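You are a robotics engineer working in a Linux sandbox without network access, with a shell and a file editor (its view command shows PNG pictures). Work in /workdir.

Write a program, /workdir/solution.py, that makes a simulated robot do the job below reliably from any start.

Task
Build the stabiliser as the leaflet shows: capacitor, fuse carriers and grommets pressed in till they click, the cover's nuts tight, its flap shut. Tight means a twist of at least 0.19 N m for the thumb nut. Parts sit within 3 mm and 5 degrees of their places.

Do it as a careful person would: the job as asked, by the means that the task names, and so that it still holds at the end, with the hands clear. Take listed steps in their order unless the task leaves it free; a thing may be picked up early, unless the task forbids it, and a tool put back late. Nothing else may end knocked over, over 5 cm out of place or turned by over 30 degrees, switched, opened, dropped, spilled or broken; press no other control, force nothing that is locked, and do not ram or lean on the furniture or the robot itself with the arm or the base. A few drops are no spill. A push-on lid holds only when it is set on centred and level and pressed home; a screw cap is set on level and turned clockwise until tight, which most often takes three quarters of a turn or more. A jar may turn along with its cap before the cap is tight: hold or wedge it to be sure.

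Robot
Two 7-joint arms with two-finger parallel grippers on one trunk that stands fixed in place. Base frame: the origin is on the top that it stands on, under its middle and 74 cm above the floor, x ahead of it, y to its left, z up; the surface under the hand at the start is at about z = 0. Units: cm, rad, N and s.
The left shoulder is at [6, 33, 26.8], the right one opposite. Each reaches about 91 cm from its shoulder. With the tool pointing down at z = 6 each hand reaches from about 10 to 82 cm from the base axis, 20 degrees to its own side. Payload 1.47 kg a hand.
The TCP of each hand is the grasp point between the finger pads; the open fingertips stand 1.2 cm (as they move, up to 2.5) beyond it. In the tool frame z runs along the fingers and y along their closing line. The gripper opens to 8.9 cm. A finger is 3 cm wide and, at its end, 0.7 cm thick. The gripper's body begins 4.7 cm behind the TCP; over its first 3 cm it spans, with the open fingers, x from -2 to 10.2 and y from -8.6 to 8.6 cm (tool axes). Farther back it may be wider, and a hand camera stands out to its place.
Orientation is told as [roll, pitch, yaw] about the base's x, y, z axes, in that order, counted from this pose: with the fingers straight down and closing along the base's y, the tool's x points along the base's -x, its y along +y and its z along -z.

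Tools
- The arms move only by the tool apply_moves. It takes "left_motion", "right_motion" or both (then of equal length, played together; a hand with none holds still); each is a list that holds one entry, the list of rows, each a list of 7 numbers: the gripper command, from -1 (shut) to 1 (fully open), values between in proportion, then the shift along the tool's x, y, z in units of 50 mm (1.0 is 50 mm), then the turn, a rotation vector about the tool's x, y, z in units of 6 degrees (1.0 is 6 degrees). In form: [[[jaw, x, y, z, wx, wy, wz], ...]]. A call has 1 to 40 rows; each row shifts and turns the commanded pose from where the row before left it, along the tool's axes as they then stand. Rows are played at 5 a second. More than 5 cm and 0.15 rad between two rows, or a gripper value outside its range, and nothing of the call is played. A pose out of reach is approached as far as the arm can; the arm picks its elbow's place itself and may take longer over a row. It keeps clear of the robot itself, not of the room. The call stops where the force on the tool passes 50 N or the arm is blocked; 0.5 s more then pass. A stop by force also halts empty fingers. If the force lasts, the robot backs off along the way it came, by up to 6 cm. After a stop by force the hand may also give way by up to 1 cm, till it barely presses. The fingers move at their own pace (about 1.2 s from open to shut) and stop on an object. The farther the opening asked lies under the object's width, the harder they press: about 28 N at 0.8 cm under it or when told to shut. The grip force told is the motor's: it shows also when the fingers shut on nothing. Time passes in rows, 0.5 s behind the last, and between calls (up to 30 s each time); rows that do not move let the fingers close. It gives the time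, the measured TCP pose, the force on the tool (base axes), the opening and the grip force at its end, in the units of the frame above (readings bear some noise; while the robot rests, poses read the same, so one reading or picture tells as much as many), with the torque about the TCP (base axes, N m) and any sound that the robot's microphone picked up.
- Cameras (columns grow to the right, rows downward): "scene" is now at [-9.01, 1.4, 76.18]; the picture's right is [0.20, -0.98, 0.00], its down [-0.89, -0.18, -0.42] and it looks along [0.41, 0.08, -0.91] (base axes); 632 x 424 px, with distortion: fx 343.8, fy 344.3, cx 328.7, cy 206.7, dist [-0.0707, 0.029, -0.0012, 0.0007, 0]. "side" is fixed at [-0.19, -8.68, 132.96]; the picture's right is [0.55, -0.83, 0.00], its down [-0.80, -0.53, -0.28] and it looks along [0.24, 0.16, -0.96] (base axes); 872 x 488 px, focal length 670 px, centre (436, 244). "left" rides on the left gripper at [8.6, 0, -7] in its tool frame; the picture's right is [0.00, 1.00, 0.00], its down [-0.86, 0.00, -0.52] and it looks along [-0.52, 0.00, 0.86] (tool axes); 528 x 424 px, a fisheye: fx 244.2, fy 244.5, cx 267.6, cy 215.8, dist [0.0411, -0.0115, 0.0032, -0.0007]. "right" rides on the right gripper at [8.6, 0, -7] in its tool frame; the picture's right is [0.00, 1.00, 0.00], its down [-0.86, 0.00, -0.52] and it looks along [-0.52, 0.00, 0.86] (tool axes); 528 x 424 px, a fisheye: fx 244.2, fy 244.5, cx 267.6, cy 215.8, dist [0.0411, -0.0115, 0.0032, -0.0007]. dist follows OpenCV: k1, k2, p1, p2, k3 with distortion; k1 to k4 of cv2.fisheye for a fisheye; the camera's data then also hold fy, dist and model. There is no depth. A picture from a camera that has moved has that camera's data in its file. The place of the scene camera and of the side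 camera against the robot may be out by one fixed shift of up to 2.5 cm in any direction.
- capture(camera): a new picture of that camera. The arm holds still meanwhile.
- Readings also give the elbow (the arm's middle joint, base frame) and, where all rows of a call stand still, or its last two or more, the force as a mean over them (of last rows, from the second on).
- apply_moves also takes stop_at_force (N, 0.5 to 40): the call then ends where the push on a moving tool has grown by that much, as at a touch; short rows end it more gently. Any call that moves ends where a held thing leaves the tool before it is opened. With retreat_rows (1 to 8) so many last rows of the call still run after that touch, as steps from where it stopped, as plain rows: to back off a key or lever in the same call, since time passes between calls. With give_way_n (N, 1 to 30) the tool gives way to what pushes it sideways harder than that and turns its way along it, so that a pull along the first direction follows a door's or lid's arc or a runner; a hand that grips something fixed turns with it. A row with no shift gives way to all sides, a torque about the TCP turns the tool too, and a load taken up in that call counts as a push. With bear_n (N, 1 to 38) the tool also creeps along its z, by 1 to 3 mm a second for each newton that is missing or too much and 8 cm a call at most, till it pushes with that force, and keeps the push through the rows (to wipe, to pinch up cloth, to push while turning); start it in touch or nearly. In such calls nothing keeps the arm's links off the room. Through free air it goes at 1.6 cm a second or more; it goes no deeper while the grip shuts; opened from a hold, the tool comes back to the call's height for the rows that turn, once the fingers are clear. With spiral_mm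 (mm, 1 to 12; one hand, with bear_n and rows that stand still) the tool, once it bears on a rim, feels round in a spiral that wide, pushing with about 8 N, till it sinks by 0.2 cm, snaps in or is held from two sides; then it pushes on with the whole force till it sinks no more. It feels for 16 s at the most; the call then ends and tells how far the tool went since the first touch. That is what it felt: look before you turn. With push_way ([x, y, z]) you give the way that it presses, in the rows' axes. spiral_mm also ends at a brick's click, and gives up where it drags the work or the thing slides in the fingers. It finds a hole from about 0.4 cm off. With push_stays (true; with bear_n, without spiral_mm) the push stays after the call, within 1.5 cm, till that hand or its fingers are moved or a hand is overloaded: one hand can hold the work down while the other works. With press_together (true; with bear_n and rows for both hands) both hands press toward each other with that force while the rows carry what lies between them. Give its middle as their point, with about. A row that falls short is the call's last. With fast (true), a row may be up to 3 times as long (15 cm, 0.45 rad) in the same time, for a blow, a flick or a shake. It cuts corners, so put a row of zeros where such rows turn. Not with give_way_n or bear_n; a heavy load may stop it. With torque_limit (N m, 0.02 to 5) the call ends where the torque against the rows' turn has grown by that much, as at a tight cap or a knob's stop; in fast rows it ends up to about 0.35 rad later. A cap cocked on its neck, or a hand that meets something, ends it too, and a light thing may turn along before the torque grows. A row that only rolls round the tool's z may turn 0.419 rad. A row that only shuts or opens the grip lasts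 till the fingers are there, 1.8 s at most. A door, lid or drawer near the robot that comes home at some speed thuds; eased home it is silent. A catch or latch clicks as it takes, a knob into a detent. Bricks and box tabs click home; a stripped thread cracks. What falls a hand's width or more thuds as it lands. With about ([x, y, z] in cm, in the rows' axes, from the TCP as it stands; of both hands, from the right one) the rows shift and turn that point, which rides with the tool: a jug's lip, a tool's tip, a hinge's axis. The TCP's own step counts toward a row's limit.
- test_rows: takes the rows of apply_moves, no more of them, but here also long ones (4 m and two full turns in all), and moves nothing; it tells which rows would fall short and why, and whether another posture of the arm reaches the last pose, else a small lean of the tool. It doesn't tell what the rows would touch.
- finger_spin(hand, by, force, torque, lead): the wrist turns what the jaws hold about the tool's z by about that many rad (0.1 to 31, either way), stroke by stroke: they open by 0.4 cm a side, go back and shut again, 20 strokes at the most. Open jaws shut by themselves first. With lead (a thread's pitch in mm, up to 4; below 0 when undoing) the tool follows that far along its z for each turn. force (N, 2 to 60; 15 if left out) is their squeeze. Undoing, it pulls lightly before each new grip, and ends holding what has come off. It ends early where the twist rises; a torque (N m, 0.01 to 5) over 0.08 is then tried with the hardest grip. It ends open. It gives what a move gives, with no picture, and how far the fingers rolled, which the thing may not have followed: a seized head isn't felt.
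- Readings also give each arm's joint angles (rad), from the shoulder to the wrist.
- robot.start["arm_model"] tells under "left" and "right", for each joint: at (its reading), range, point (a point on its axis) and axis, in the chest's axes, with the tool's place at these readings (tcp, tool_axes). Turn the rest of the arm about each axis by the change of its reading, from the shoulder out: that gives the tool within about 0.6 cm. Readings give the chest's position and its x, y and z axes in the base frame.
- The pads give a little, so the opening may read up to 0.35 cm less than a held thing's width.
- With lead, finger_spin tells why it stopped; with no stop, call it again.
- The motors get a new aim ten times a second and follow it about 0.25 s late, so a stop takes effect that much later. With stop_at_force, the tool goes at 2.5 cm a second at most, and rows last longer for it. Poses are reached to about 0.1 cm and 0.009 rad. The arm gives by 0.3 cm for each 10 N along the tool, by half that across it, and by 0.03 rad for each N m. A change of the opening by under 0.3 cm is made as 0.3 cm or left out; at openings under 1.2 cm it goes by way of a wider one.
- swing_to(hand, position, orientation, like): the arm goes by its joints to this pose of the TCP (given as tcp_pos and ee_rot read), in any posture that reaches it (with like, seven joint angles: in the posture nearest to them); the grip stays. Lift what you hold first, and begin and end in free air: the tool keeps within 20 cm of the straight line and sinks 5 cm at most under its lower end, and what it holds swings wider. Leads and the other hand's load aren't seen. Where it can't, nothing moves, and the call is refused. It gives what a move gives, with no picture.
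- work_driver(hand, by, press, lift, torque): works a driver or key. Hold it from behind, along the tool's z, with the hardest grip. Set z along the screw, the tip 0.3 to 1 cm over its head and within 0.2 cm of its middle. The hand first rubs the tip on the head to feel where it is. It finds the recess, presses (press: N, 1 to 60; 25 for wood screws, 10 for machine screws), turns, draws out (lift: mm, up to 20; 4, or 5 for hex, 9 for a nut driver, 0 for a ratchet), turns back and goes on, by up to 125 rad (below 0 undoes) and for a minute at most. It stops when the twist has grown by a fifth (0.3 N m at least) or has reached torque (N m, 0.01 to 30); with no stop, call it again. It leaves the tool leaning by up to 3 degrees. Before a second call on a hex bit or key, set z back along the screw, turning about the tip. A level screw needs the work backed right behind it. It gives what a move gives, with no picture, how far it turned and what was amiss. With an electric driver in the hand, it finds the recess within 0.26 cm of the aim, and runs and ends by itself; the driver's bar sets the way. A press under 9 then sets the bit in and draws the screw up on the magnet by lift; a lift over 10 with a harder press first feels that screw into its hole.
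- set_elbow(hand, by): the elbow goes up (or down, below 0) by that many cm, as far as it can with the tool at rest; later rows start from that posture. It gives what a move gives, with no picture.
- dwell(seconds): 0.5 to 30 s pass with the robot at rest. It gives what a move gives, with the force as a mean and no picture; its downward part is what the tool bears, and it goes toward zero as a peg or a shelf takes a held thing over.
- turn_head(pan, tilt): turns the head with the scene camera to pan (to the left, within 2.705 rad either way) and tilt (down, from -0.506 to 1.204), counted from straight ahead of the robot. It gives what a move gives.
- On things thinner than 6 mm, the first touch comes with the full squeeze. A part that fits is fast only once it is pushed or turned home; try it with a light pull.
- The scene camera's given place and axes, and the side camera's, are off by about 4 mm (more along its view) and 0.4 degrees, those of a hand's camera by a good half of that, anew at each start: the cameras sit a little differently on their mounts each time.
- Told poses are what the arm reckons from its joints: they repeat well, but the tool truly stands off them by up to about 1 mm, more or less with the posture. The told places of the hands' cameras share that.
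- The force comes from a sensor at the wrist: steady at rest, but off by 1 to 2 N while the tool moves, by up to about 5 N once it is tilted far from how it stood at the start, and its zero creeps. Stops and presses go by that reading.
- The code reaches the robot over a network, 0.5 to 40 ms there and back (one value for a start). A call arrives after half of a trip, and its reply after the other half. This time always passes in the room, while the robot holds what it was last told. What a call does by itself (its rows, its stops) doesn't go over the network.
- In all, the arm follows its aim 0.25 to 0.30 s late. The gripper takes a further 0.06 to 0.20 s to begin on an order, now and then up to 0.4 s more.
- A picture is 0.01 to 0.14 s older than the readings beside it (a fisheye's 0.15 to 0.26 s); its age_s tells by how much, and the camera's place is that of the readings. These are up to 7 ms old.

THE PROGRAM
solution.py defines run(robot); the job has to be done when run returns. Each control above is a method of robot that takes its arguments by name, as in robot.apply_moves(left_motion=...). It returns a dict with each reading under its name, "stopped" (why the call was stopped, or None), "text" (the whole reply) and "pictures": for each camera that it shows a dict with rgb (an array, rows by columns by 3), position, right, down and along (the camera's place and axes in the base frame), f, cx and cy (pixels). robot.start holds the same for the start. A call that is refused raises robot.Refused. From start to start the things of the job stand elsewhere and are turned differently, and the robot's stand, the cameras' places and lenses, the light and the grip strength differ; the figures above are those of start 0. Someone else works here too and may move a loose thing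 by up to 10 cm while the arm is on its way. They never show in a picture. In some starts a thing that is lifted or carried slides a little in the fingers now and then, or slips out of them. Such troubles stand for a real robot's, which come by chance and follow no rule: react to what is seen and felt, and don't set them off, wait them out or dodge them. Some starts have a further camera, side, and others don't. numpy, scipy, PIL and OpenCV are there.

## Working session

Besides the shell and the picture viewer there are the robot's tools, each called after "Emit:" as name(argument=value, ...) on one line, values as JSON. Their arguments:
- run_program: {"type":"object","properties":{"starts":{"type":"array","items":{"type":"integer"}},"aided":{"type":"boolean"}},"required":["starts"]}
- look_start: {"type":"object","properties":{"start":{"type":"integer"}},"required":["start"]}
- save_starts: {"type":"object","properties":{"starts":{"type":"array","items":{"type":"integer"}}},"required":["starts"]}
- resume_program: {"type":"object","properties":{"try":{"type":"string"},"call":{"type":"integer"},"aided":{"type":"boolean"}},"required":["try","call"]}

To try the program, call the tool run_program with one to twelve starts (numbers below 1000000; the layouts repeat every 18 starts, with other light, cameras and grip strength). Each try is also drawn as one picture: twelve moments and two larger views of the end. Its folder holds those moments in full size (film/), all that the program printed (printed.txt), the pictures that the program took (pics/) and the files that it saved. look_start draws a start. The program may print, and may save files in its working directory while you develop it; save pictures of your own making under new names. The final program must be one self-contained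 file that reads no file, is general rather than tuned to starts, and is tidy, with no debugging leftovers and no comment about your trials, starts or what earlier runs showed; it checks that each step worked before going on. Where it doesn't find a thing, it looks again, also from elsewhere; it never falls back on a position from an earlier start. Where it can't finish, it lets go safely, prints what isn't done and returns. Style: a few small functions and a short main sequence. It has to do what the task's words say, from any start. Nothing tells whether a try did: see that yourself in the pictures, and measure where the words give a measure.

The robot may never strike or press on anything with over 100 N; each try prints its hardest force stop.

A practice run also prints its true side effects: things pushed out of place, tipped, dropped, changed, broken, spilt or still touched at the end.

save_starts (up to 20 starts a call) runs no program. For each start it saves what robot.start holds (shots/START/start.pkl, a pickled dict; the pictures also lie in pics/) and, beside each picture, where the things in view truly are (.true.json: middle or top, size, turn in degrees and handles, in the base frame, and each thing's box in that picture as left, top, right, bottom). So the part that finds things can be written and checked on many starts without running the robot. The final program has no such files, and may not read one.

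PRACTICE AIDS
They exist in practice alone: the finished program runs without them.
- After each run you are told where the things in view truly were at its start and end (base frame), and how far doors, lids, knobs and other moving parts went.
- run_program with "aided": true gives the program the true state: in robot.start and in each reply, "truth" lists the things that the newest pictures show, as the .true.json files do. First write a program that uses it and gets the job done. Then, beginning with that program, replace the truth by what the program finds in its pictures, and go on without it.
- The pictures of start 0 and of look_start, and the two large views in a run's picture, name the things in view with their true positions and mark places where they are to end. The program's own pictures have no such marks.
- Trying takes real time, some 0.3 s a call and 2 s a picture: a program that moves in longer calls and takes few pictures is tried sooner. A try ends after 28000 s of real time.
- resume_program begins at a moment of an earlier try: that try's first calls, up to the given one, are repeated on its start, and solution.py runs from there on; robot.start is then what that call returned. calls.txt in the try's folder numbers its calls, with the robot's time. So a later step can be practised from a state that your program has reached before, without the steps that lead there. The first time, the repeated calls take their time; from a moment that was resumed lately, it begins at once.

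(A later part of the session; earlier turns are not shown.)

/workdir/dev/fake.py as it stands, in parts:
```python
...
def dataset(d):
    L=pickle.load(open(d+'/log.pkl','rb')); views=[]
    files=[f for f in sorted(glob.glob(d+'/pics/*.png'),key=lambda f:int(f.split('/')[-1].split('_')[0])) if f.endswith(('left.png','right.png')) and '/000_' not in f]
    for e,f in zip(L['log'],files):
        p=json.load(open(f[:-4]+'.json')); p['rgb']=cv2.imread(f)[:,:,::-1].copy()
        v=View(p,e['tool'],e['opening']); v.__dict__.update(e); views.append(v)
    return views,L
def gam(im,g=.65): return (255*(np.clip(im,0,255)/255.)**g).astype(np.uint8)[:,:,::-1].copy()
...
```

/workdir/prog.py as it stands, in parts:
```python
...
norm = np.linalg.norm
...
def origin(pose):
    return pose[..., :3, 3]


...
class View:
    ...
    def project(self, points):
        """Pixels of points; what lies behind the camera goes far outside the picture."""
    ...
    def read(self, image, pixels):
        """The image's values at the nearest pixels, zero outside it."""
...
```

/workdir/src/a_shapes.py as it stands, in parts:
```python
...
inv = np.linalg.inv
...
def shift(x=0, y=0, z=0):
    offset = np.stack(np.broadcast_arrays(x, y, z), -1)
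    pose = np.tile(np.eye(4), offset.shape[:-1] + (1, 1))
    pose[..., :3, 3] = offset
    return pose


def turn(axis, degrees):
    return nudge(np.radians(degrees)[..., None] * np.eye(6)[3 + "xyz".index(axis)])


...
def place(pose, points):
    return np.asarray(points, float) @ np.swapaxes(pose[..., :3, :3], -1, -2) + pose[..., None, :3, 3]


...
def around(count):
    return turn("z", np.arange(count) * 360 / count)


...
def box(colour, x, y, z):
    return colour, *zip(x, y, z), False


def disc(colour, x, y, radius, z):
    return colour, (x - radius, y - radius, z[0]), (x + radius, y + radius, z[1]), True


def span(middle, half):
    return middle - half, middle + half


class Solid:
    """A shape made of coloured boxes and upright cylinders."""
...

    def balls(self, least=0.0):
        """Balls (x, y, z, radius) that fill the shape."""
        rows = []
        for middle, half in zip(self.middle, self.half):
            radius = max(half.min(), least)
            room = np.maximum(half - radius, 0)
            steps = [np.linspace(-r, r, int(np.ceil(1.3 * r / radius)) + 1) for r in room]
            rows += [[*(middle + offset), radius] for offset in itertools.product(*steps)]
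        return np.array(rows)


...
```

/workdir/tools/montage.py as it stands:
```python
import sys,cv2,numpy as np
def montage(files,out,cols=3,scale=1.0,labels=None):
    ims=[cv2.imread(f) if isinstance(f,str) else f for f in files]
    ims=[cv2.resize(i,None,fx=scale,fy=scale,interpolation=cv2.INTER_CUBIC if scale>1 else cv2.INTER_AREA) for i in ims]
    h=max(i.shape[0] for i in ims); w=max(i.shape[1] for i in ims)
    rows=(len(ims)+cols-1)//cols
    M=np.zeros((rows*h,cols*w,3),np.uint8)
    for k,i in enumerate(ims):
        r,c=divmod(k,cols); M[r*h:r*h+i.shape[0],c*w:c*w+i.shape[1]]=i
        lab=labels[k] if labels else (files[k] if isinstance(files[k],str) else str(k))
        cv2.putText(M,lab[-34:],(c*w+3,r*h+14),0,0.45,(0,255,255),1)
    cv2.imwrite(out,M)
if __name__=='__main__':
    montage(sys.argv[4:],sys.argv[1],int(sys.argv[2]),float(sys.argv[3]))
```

```bash
cd /workdir && cat dev/fake.py dev/debug.py tools/build.py solution.py; nproc; free -g
```

```text
import sys,pickle; sys.path[:0]=['/workdir','/workdir/dev','/workdir/tools']
from prog import *
from montage import montage
np.set_printoptions(precision=2,suppress=True,linewidth=170)
class Fake:
    class Refused(Exception): pass
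    def __init__(s,n): s.start=pickle.load(open(f'/workdir/shots/{n}/start.pkl','rb'))
def setup(n):
    r=Fake(n); room=Room(); L,R=Arm(r,'left',room),Arm(r,'right',room); L.other,R.other=R,L
    return r,room,L,R
def teleport(*arms):
    def travel(s,goal,joints):
        route=s.route(joints); print('  travel',s.side,origin(goal),joints,'vias',len(route)-1); s.joints=joints; s.pose=goal; s.parked=False
    Arm.travel=travel
import glob,json
def dataset(d):
    L=pickle.load(open(d+'/log.pkl','rb')); views=[]
    files=[f for f in sorted(glob.glob(d+'/pics/*.png'),key=lambda f:int(f.split('/')[-1].split('_')[0])) if f.endswith(('left.png','right.png')) and '/000_' not in f]
    for e,f in zip(L['log'],files):
        p=json.load(open(f[:-4]+'.json')); p['rgb']=cv2.imread(f)[:,:,::-1].copy()
        v=View(p,e['tool'],e['opening']); v.__dict__.update(e); views.append(v)
    return views,L
def gam(im,g=.65): return (255*(np.clip(im,0,255)/255.)**g).astype(np.uint8)[:,:,::-1].copy()
def hmap(h,s=3,top=12):
    im=cv2.applyColorMap((np.clip(h/top,0,1)*255).astype(np.uint8),cv2.COLORMAP_TURBO)[::-1,::-1]; return cv2.resize(im,None,fx=s,fy=s,interpolation=0)
"""dev only: logs the robot's calls, keeps the truth, saves views"""
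import sys,pickle,time,numpy as np
np.set_printoptions(precision=2,suppress=True,linewidth=200)
class Spy:
    def __init__(s,robot): s.r=robot; s.start=robot.start; s.Refused=robot.Refused; s.n=0; s.truth={}; s.last=[]; s.note(robot.start); s.t0=time.time(); s.out=sys.stdout; sys.stdout=open('log.txt','w',buffering=1)
    def note(s,r):
        if r.get('truth'):
            s.last=r['truth']
            for t in r['truth']: s.truth[(t['name'],round(t['centre'][0]/2),round(t['centre'][1]/2))]=t
    def __getattr__(s,name):
        f=getattr(s.r,name)
        def call(**k):
            s.n+=1
            try: r=f(**k)
            except s.Refused as e:
                print(f'#{s.n} {name} REFUSED',str(e)[:300],{a:np.round(b,2) for a,b in k.items() if a in('position','like')}); raise
            s.note(r)
            if name in('capture','test_rows'): print(f'#{s.n} {name}',k.get('camera',''),f'({time.time()-s.t0:.0f}s)'); return r
            h=k.get('hand') or ('left' if 'left_motion' in k else 'right')
            extra=[l[:150] for l in r['text'].split('\n') if l and not l.startswith(('left_','right_','chest','head ','time_s','left joints allow','right joints allow','stopped in','hardest','stops so','truth'))]
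            opt={a:b for a,b in k.items() if a not in('hand','left_motion','right_motion','position','orientation','like')}
            dq=f"dq={abs(np.array(k['like'])-r[h+'_joint angles']).max():.2f} q={np.array(r[h+'_joint angles'])}" if 'like' in k else ''
            print(f"#{s.n} {name[:5]} {h[0]} t={r.get('time_s')} p={r[h+'_tcp_pos']} F={r[h+'_force']} w={r[h+'_gripper_width']}",dq,opt or '',('STOP '+r['stopped'][:70]) if r['stopped'] else '',extra or '')
            return r
        return call
import glob
open('/workdir/prog.py','w').write('\n\n'.join(open(f).read() for f in sorted(glob.glob('/workdir/src/*.py'))))
import sys; sys.path[:0]=['/workdir','/workdir/dev']
from prog import *
import prog, debug, pickle
def run(robot):
    robot=debug.Spy(robot)
    log=[]; pic=Arm.picture
    def picture(self):
        v=pic(self); log.append(dict(n=robot.n,side=self.side,tool=v.tool,opening=v.opening,tag=tag,truth=robot.last)); return v
    Arm.picture=picture
    arms=wake(robot); room=arms[0].room; print('walls',room.right,room.back)
    tag='survey'; views=survey(arms); print('walls',room.right,room.back)
    T=list(robot.truth.values())
    for arm in arms[::-1]:
        park(arm.other)
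        for t in T:
            c=np.array(t['centre'],float); tag=t['name']; prev=[]
            if tag=='stabiliser case': n=3
            elif tag in('thumb nut','painted cover','capacitor','fuse carrier','cable grommet') and (c[1]>0)==(arm.side=='left'): n=2
            else: continue
            for i in range(n):
                try: prev.append(look([arm],c,(24,30) if tag in('stabiliser case','painted cover') else (21,26),apart=prev)); room.carve(prev[-1]); room.index()
                except Trouble as e: print('trouble',tag,c,e); break
    pickle.dump(dict(log=log,truth=T,height=room.height),open('log.pkl','wb'))
2
               total        used        free      shared  buff/cache   available
Mem:               3           0           3           0           0           3
Swap:              0           0           0
```

```bash
cd /workdir && cat > /tmp/a.py <<'E'
from fake import *
views,L=dataset('runs/013_start18')
print(len(views))
for t in L['truth']: print({k:v for k,v in t.items() if k not in('box',)})
for i,v in enumerate(views): print(i,v.tag,v.side,origin(v.pose))
ims=[gam(views[i].rgb) for i in (0,5,6,10,11,12)]
cv2.imwrite('v/m.png',np.vstack([np.hstack(ims[:3]),np.hstack(ims[3:])]))
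E
PYTHONPATH=dev python /tmp/a.py
```

```text
Traceback (most recent call last):
  File "/tmp/a.py", line 1, in <module>
    from fake import *
  File "/workdir/dev/fake.py", line 2, in <module>
    from prog import *
  File "/workdir/prog.py", line 10, in <module>
    import cv2
ModuleNotFoundError: No module named 'cv2'
```

```bash
cd /workdir && echo $PYTHONPATH; which python; PYTHONPATH=$PYTHONPATH:dev python /tmp/a.py
```

```text
/bin/python
32
{'name': 'stabiliser case', 'centre': [29.7, 15.8, 4.1], 'size': [21.4, 10.0, 8.2], 'yaw': -96.0, 'tilt': 0, 'foot_top_z': [0.0, 8.2]}
{'name': 'painted cover', 'centre': [26.4, -23.3, 3.3], 'size': [10.5, 22.0, 4.2], 'yaw': -98.0, 'tilt': 9, 'foot_top_z': [0.0, 6.6]}
{'name': 'capacitor', 'centre': [30.5, 32.0, 2.3], 'size': [2.8, 2.8, 4.5], 'yaw': -99.0, 'tilt': 0, 'foot_top_z': [0.0, 4.5]}
{'name': 'fuse carrier', 'centre': [21.2, 38.6, 1.0], 'size': [2.0, 4.6, 3.5], 'yaw': -146.0, 'tilt': 90, 'foot_top_z': [0.0, 2.0]}
{'name': 'fuse carrier', 'centre': [37.7, 13.3, 1.0], 'size': [2.0, 4.6, 3.5], 'yaw': -37.0, 'tilt': 90, 'foot_top_z': [0.0, 2.0]}
{'name': 'cable grommet', 'centre': [15.1, 10.0, 1.2], 'size': [2.4, 1.3, 2.4], 'yaw': 45.0, 'tilt': 0, 'foot_top_z': [0.0, 2.4]}
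{'name': 'cable grommet', 'centre': [44.1, -0.6, 1.2], 'size': [2.4, 1.3, 2.4], 'yaw': -75.0, 'tilt': 0, 'foot_top_z': [0.0, 2.4]}
{'name': 'thumb nut', 'centre': [35.4, -2.3, 0.7], 'size': [2.5, 2.5, 1.4], 'yaw': 5.0, 'tilt': 0, 'foot_top_z': [0.0, 1.4]}
{'name': 'thumb nut', 'centre': [19.6, 7.4, 0.7], 'size': [2.5, 2.5, 1.4], 'yaw': -75.0, 'tilt': 0, 'foot_top_z': [0.0, 1.4]}
{'name': 'stripper plate', 'centre': [35.6, 50.0, 0.5], 'size': [7.8, 4.8, 1.0], 'yaw': -90.0, 'tilt': 0, 'foot_top_z': [0.0, 1.0]}
{'name': 'punch holder', 'centre': [45.1, 55.0, 2.8], 'size': [17.2, 5.0, 4.0], 'yaw': -90.0, 'tilt': 0, 'foot_top_z': [0.8, 4.8]}
{'name': 'die plate', 'centre': [26.6, 50.0, 0.7], 'size': [7.8, 4.8, 1.4], 'yaw': -90.0, 'tilt': 0, 'foot_top_z': [0.0, 1.4]}
{'name': 'leaflet', 'centre': [64.8, 18.7, 13.3], 'size': [42.0, 19.3, 26.5], 'yaw': -87.0, 'tilt': 0, 'foot_top_z': [0.0, 26.5]}
{'name': 'fuse flap', 'centre': [23.0, -17.6, 4.7], 'handles': [[23.2, -16.0, 5.5]], 'moves': 'turns', 'axis': [-0.99, 0.13, -0.04], 'pivot': [22.9, -19.6, 1.4], 'now': 112.6, 'shut_open': [0.0, 110.0]}
0 survey left [27.92  9.97 44.02]
1 survey left [40.02 34.07 28.95]
2 survey left [21.96 27.98 28.96]
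3 survey left [12.01  9.96 28.95]
4 survey left [42.1   7.92 28.94]
5 survey right [24.39 -5.59 28.11]
6 survey right [ 44.   -20.17  28.95]
7 survey right [ 49.65 -37.7   28.04]
8 survey right [ 28.03 -42.12  29.01]
9 survey right [ 18.37 -19.79  28.08]
10 stabiliser case right [29.61  6.87 26.45]
11 stabiliser case right [32.95 15.72 27.88]
12 stabiliser case right [27.46 19.43 33.83]
13 painted cover right [ 24.7  -26.33  27.1 ]
14 painted cover right [ 22.01 -15.64  25.63]
15 cable grommet right [44.21 -8.88 20.53]
16 cable grommet right [44.12  7.65 20.52]
17 thumb nut right [35.35  5.94 20.07]
18 thumb nut right [ 35.43 -10.58  20.1 ]
19 stabiliser case left [20.28 15.86 26.13]
20 stabiliser case left [21.56 11.04 26.17]
21 stabiliser case left [39.08 15.76 26.15]
22 capacitor left [29.   34.54 23.09]
23 capacitor left [34.62 24.76 21.58]
24 fuse carrier left [23.79 37.07 21.78]
25 fuse carrier left [17.34 45.38 20.42]
26 fuse carrier left [35.15 11.79 21.78]
27 fuse carrier left [45.93 13.25 20.35]
28 cable grommet left [12.56 11.46 22.03]
29 cable grommet left [22.21  5.84 20.53]
30 thumb nut left [21.09  9.9  21.46]
31 thumb nut left [15.49  0.21 19.97]
```

View /workdir/v/m.png

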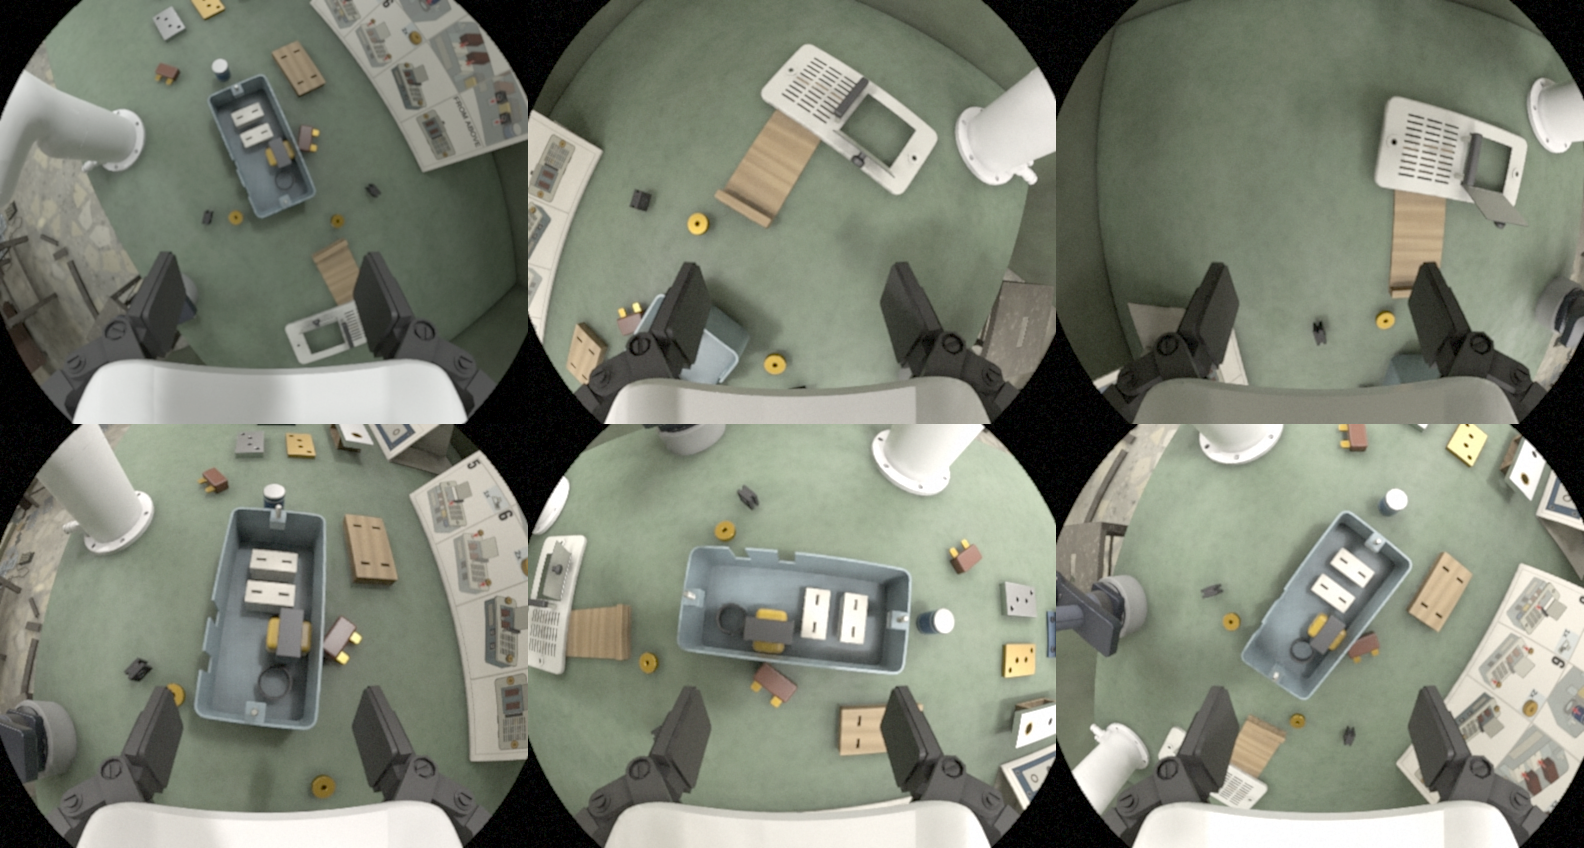

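```bash
cd /workdir
cat > tools/py <<'E'
#!/bin/bash
cd /workdir && python tools/build.py && OMP_NUM_THREADS=1 OPENBLAS_NUM_THREADS=1 PYTHONPATH=$PYTHONPATH:dev exec python "$@"
E
chmod +x tools/py
cat > /tmp/a.py <<'E'
from fake import *
ims=[]
def crop(v,c,r,s):
    p=v.project(np.array(c,float)); R=int(r*244/norm(origin(v.pose)-c))
    im=cv2.getRectSubPix(v.rgb,(2*R,2*R),tuple(map(float,p)))
    return cv2.resize(gam(im),(s,s),interpolation=cv2.INTER_CUBIC)
rows=[]
for d in ('013_start18','013_start20'):
    views,L=dataset('runs/'+d)
    row=[]
    for tag,r in (('stabiliser case',12.5),('painted cover',12.5)):
        t=[t for t in L['truth'] if t['name']==tag][0]
        vs=[v for v in views if v.tag==tag]
        row+= [crop(vs[1],t['centre'],r,700)]
    rows.append(np.hstack(row))
cv2.imwrite('v/m.png',np.vstack(rows))
E
tools/py /tmp/a.py; ls runs runs/009_start7 | head -50
```

```text
runs:
002_start0
003_start7
004_start7
005_start7
006_start7
007_start7
008_start7
009_start7
010_start7
011_start21
011_start23
012_start21
012_start23
013_start18
013_start19
013_start20
013_start24
013_start26
013_start27
013_start28
013_start30
013_start31
013_start32
013_start33
013_start35

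runs/009_start7:
calls.txt
film
film.png
pics
printed.txt
solution.py
```

View /workdir/v/m.png

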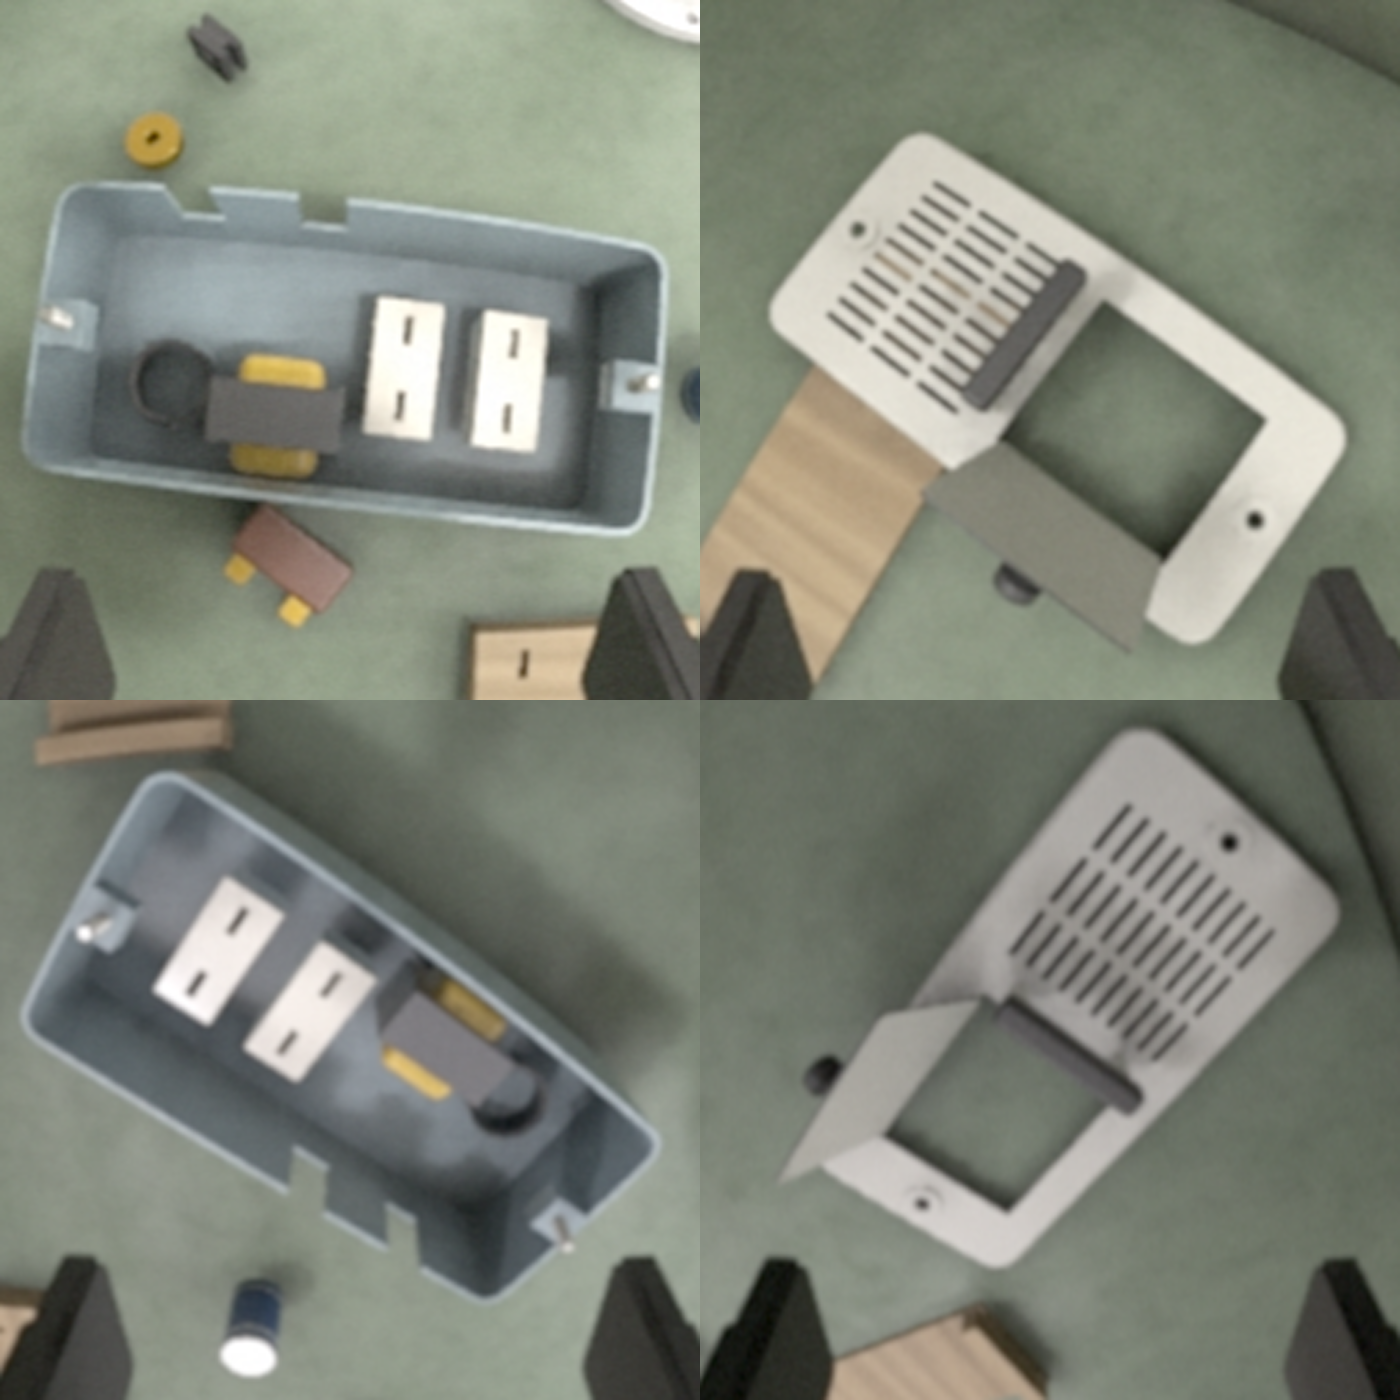

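```bash
cd /workdir && python - <<'E'
s=open('src/a_shapes.py').read()
s=s.replace('''    def balls(self, least=0.0):''','''    def cast(self, eye, rays):
        """For each ray from the eye, how far it goes and which piece it meets; -1 for none."""
        rays = np.moveaxis(rays, -1, 0).astype(np.float32, order="C") + 1e-9
        depth, piece = np.full(rays.shape[1:], np.inf, np.float32), np.full(rays.shape[1:], -1)
        for k, (middle, half) in enumerate(zip(self.middle, self.half)):
            way = np.moveaxis(middle - eye, -1, 0).astype(np.float32)[..., None]
            along, reach = way / rays, half.astype(np.float32).reshape([3] + [1] * depth.ndim) / abs(rays)
            if self.round[k]:
                square = (rays[:2] ** 2).sum(0)
                along[:2] = (way * rays)[:2].sum(0) / square
                chord = along[0] ** 2 + (half[0] ** 2 - (way[:2] ** 2).sum(0)) / square
                reach[:2] = np.sign(chord) * np.sqrt(abs(chord))
            near, far = (along - reach).max(0), (along + reach).min(0)
            hit = (near < far) & (near < depth) & (near > 0)
            depth[hit], piece[hit] = near[hit], k
        return depth, piece

    def edges(self, spacing):
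        """Short strokes along all edges, as their two ends."""
        lines = []
        for middle, half, is_round in zip(self.middle, self.half, self.round):
            rim = around(24)[:, :3, 0] if is_round else np.array([[1, 1, 0], [-1, 1, 0], [-1, -1, 0], [1, -1, 0]])
            top, foot = middle + half * (rim + [0, 0, 1]), middle + half * (rim - [0, 0, 1])
            lines += zip(top, np.roll(top, 1, 0))
            lines += [*zip(foot, np.roll(foot, 1, 0)), *zip(top, foot)] if half[2] > 0.03 or is_round else []
        stops = [np.linspace(a, b, int(norm(a - b) / spacing) + 2) for a, b in lines if norm(a - b) > 0.05]
        return np.vstack([points[:-1] for points in stops]), np.vstack([points[1:] for points in stops])

    def balls(self, least=0.0):''')
open('src/a_shapes.py','w').write(s)
E
cat > src/b_parts.py <<'E'
# ---------------------------------------------------------------------------- the parts

FUSES, NOTCHES, STUDS = (-2.1, -6.1), (1.4, 6.02), (-9.57, 9.57)
WALLS = [((-10.7, 10.7), (4.8, 5)), ((-10.7, -10.5), (-5, 5)), ((10.5, 10.7), (-5, 5)),
         ((-10.7, 0.56), (-5, -4.8)), ((2.24, 5.18), (-5, -4.8)), ((6.86, 10.7), (-5, -4.8))]
CASE = Solid(box("blue", span(0, 10.7), span(0, 5), (0, 0.3)), box("blue", (0, 7), (-5, -4.8), (0, 3.6)),
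             *[box("blue", x, y, (0, 6.58)) for x, y in WALLS], *[box("rim", x, y, (6.58, 6.6)) for x, y in WALLS],
             *[box("white", span(x, 1.2), span(0, 2.5), (0.3, 3.4)) for x in FUSES],
             *[box("black", span(x, 0.175), span(y, 0.556), (3.4, 3.41)) for x in FUSES for y in (-1.4, 1.4)],
             *[box("blue", span(x, 0.9), span(0, 0.9), (0, 6.57)) for x in STUDS],
             *[disc("steel", x, 0, 0.25, (6.57, 8.2)) for x in STUDS],
             box("black", span(2.3, 2.25), span(2.3, 1.1), (0.3, 4.95)), box("brass", (0.8, 3.8), (0.1, 4.5), (1, 4.2)),
             disc("any", 6.8, 1.4, 1.65, (0.3, 2.27)))
COVER = Solid(box("white", (-0.1, 10.95), span(0, 5.2), (0.65, 0.8)), box("white", (-10.95, -7.9), span(0, 5.2), (0.65, 0.8)),
              *[box("white", (-7.9, -0.1), (3.32 * side, 5.2 * side), (0.65, 0.8)) for side in (-1, 1)],
              *[box("white", span(0, 10.95), (5.05 * side, 5.2 * side), (0, 0.65)) for side in (-1, 1)],
              *[box("white", (10.8 * side, 10.95 * side), span(0, 5.2), (0, 0.65)) for side in (-1, 1)],
              box("black", span(0.8, 0.55), span(0, 3), (3, 4.2)),
              *[box("any", span(0.8, 0.4), span(y, 0.4), (0.8, 3)) for y in (-2.5, 2.5)],
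              *[box("any", span(-4, 3.75), y, z) for y, z in (((3.1, 4.2), (0.8, 3)), ((3.9, 5), (3, 5.2)), ((4.6, 5.8), (5.2, 7.3)))],
              box("any", span(-4, 0.7), (5, 6.6), (4.8, 6.3)),
              *[disc("shade", x, 0, 0.34, (0.8, 1.1)) for x in STUDS],
              *[box("shade", span(5 + 2.39 * i, 1), span(0.757 * (k - 4.5), 0.13), (0.8, 0.81)) for i in (-1, 0, 1) for k in range(10)])
CAPACITOR = Solid(disc("navy", 0, 0, 1.37, (0, 4.45)), disc("steel", 0, 0, 1.33, (4.45, 4.5)))
CARRIER = Solid(box("brown", span(0, 1), span(0, 2.3), (1.1, 3.5)),
                *[box("brass", span(0, 0.1), span(y, 0.5), (0, 1.1)) for y in (-1.4, 1.4)])
GROMMET = Solid(*[box("black", span(0, 1.2), (0.2 * side, 0.63 * side), (0, 2.4)) for side in (-1, 1)],
                box("black", span(0, 0.82), span(0, 0.2), (0.38, 2.4)))
NUT = Solid(disc("brass", 0, 0, 1.23, (0, 1.4)), disc("shade", 0, 0, 0.33, (-0.01, 1.41)))
E
cat > /tmp/a.py <<'E'
from fake import *
SOL={'stabiliser case':CASE,'painted cover':COVER,'capacitor':CAPACITOR,'fuse carrier':CARRIER,'cable grommet':GROMMET,'thumb nut':NUT}
def truepose(t):
    s=SOL[t['name']]; R=turn('z',t['yaw']+(90 if s is COVER else 0))
    if s is CARRIER and t['tilt']>45: R=R@turn('y',t['tilt'])
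    c=s.centre if s is not COVER else np.array([0,0,2.1])
    return shift(*t['centre'])@R@shift(*-c)
import collections
acc=collections.defaultdict(list)
for d in sorted(glob.glob('runs/01[23]*')):
    try: views,L=dataset(d)
    except Exception: continue
    for v in views:
        for t in L['truth']:
            if t['name']!=v.tag or (t['name']=='painted cover' and t['tilt']>1): continue
            s=SOL[t['name']]; P=truepose(t)
            if norm(v.project(np.array(t['centre']))-v.centre)>120: continue
            px=np.stack(np.meshgrid(np.arange(60,470,2.),np.arange(20,350,2.)),-1)
            r=v.rays(px)@P[:3,:3]; e=place(inv(P),[origin(v.pose)])[0]
            _,k=s.cast(e,r); col=np.array(list(s.colours)+['none'])[k]
            for c in set(s.colours):
                m=ndimage.binary_erosion(col==c,iterations=1)&v.read(v.clear,px)
                if m.sum()>3: acc[t['name'],c].append(v.read(v.colour,px)[m][np.random.randint(m.sum(),size=100)])
for k,a in sorted(acc.items()):
    a=np.vstack(a); print(k,len(a)//100,*[np.percentile(a[:,i],[10,25,50,75,90]) for i in range(3)])
E
tools/py /tmp/a.py
```

```text
Traceback (most recent call last):
  File "/tmp/a.py", line 20, in <module>
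    _,k=s.cast(e,r); col=np.array(list(s.colours)+['none'])[k]
        ~~~~~~^^^^^
  File "/workdir/prog.py", line 114, in cast
    along, reach = way / rays, half.astype(np.float32).reshape([3] + [1] * depth.ndim) / abs(rays)
                   ~~~~^~~~~~
ValueError: operands could not be broadcast together with shapes (3,1) (3,165,205) 
```

```bash
cd /workdir && sed -i 's|px=np.stack(np.meshgrid(np.arange(60,470,2.),np.arange(20,350,2.)),-1)|px=np.stack(np.meshgrid(np.arange(60,470,2.),np.arange(20,350,2.)),-1)|; s|_,k=s.cast(e,r);|_,k=s.cast(e,r.reshape(-1,3)); k=k.reshape(px.shape[:2]);|' /tmp/a.py && tools/py /tmp/a.py
```

```text
('cable grommet', 'black') 55 [-1.14 -0.89 -0.66 -0.56 -0.48] [-0.16 -0.15 -0.14 -0.12 -0.06] [-0.03 -0.02 -0.02 -0.01 -0.  ]
('capacitor', 'navy') 21 [-0.72 -0.58 -0.43 -0.2   0.01] [-0.16 -0.15 -0.13 -0.11 -0.07] [-0.34 -0.28 -0.17 -0.11 -0.06]
('capacitor', 'steel') 26 [0.34 0.42 0.63 0.92 1.12] [-0.16 -0.15 -0.14 -0.13 -0.12] [-0.06 -0.04 -0.02 -0.01 -0.  ]
('fuse carrier', 'brass') 64 [-0.59 -0.4  -0.2   0.06  0.38] [-0.25 -0.24 -0.19  0.1   0.22] [0.07 0.16 0.25 0.42 0.59]
('fuse carrier', 'brown') 66 [-0.69 -0.44 -0.28 -0.08  0.17] [-0.26 -0.24 -0.21 -0.05  0.02] [0.01 0.11 0.21 0.28 0.34]
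('painted cover', 'any') 10 [-0.18 -0.03  0.61  0.72  1.02] [-0.14 -0.14 -0.12 -0.07 -0.06] [-0.01 -0.01 -0.    0.03  0.03]
('painted cover', 'black') 10 [-0.57 -0.47 -0.26 -0.02  0.18] [-0.17 -0.16 -0.15 -0.14 -0.12] [-0.04 -0.03 -0.03 -0.02 -0.01]
('painted cover', 'shade') 5 [-1.24 -0.34  0.38  0.7   0.84] [-0.14 -0.14 -0.13 -0.12 -0.11] [-0.01 -0.01 -0.01  0.02  0.05]
('painted cover', 'white') 10 [0.22 0.66 0.78 0.92 1.02] [-0.15 -0.14 -0.14 -0.13 -0.12] [-0.02 -0.01 -0.01 -0.01 -0.  ]
('stabiliser case', 'any') 78 [-1.31 -1.02 -0.63 -0.32 -0.18] [-0.15 -0.14 -0.13 -0.11 -0.1 ] [-0.12 -0.11 -0.09 -0.08 -0.06]
('stabiliser case', 'black') 78 [-0.63 -0.41 -0.26 -0.07  0.09] [-0.17 -0.16 -0.15 -0.14 -0.11] [-0.05 -0.05 -0.04 -0.03  0.01]
('stabiliser case', 'blue') 78 [-0.88 -0.55 -0.23  0.02  0.2 ] [-0.12 -0.12 -0.1  -0.09 -0.07] [-0.14 -0.13 -0.11 -0.1  -0.08]
('stabiliser case', 'brass') 78 [-0.57 -0.35 -0.08  0.13  0.29] [-0.07  0.    0.09  0.17  0.22] [0.07 0.25 0.39 0.5  0.55]
('stabiliser case', 'steel') 68 [-0.03  0.15  0.35  0.56  0.77] [-0.14 -0.13 -0.12 -0.11 -0.09] [-0.08 -0.05 -0.03 -0.02 -0.  ]
('stabiliser case', 'white') 78 [-0.17  0.53  0.78  0.87  0.95] [-0.14 -0.14 -0.13 -0.12 -0.11] [-0.04 -0.01  0.    0.01  0.01]
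('thumb nut', 'brass') 59 [-0.6  -0.37 -0.16  0.21  0.68] [0.01 0.12 0.21 0.26 0.29] [0.08 0.36 0.55 0.64 0.67]
('thumb nut', 'shade') 30 [-1.49 -0.98 -0.47 -0.02  0.46] [-0.07  0.11  0.2   0.24  0.28] [0.15 0.51 0.57 0.63 0.67]
```

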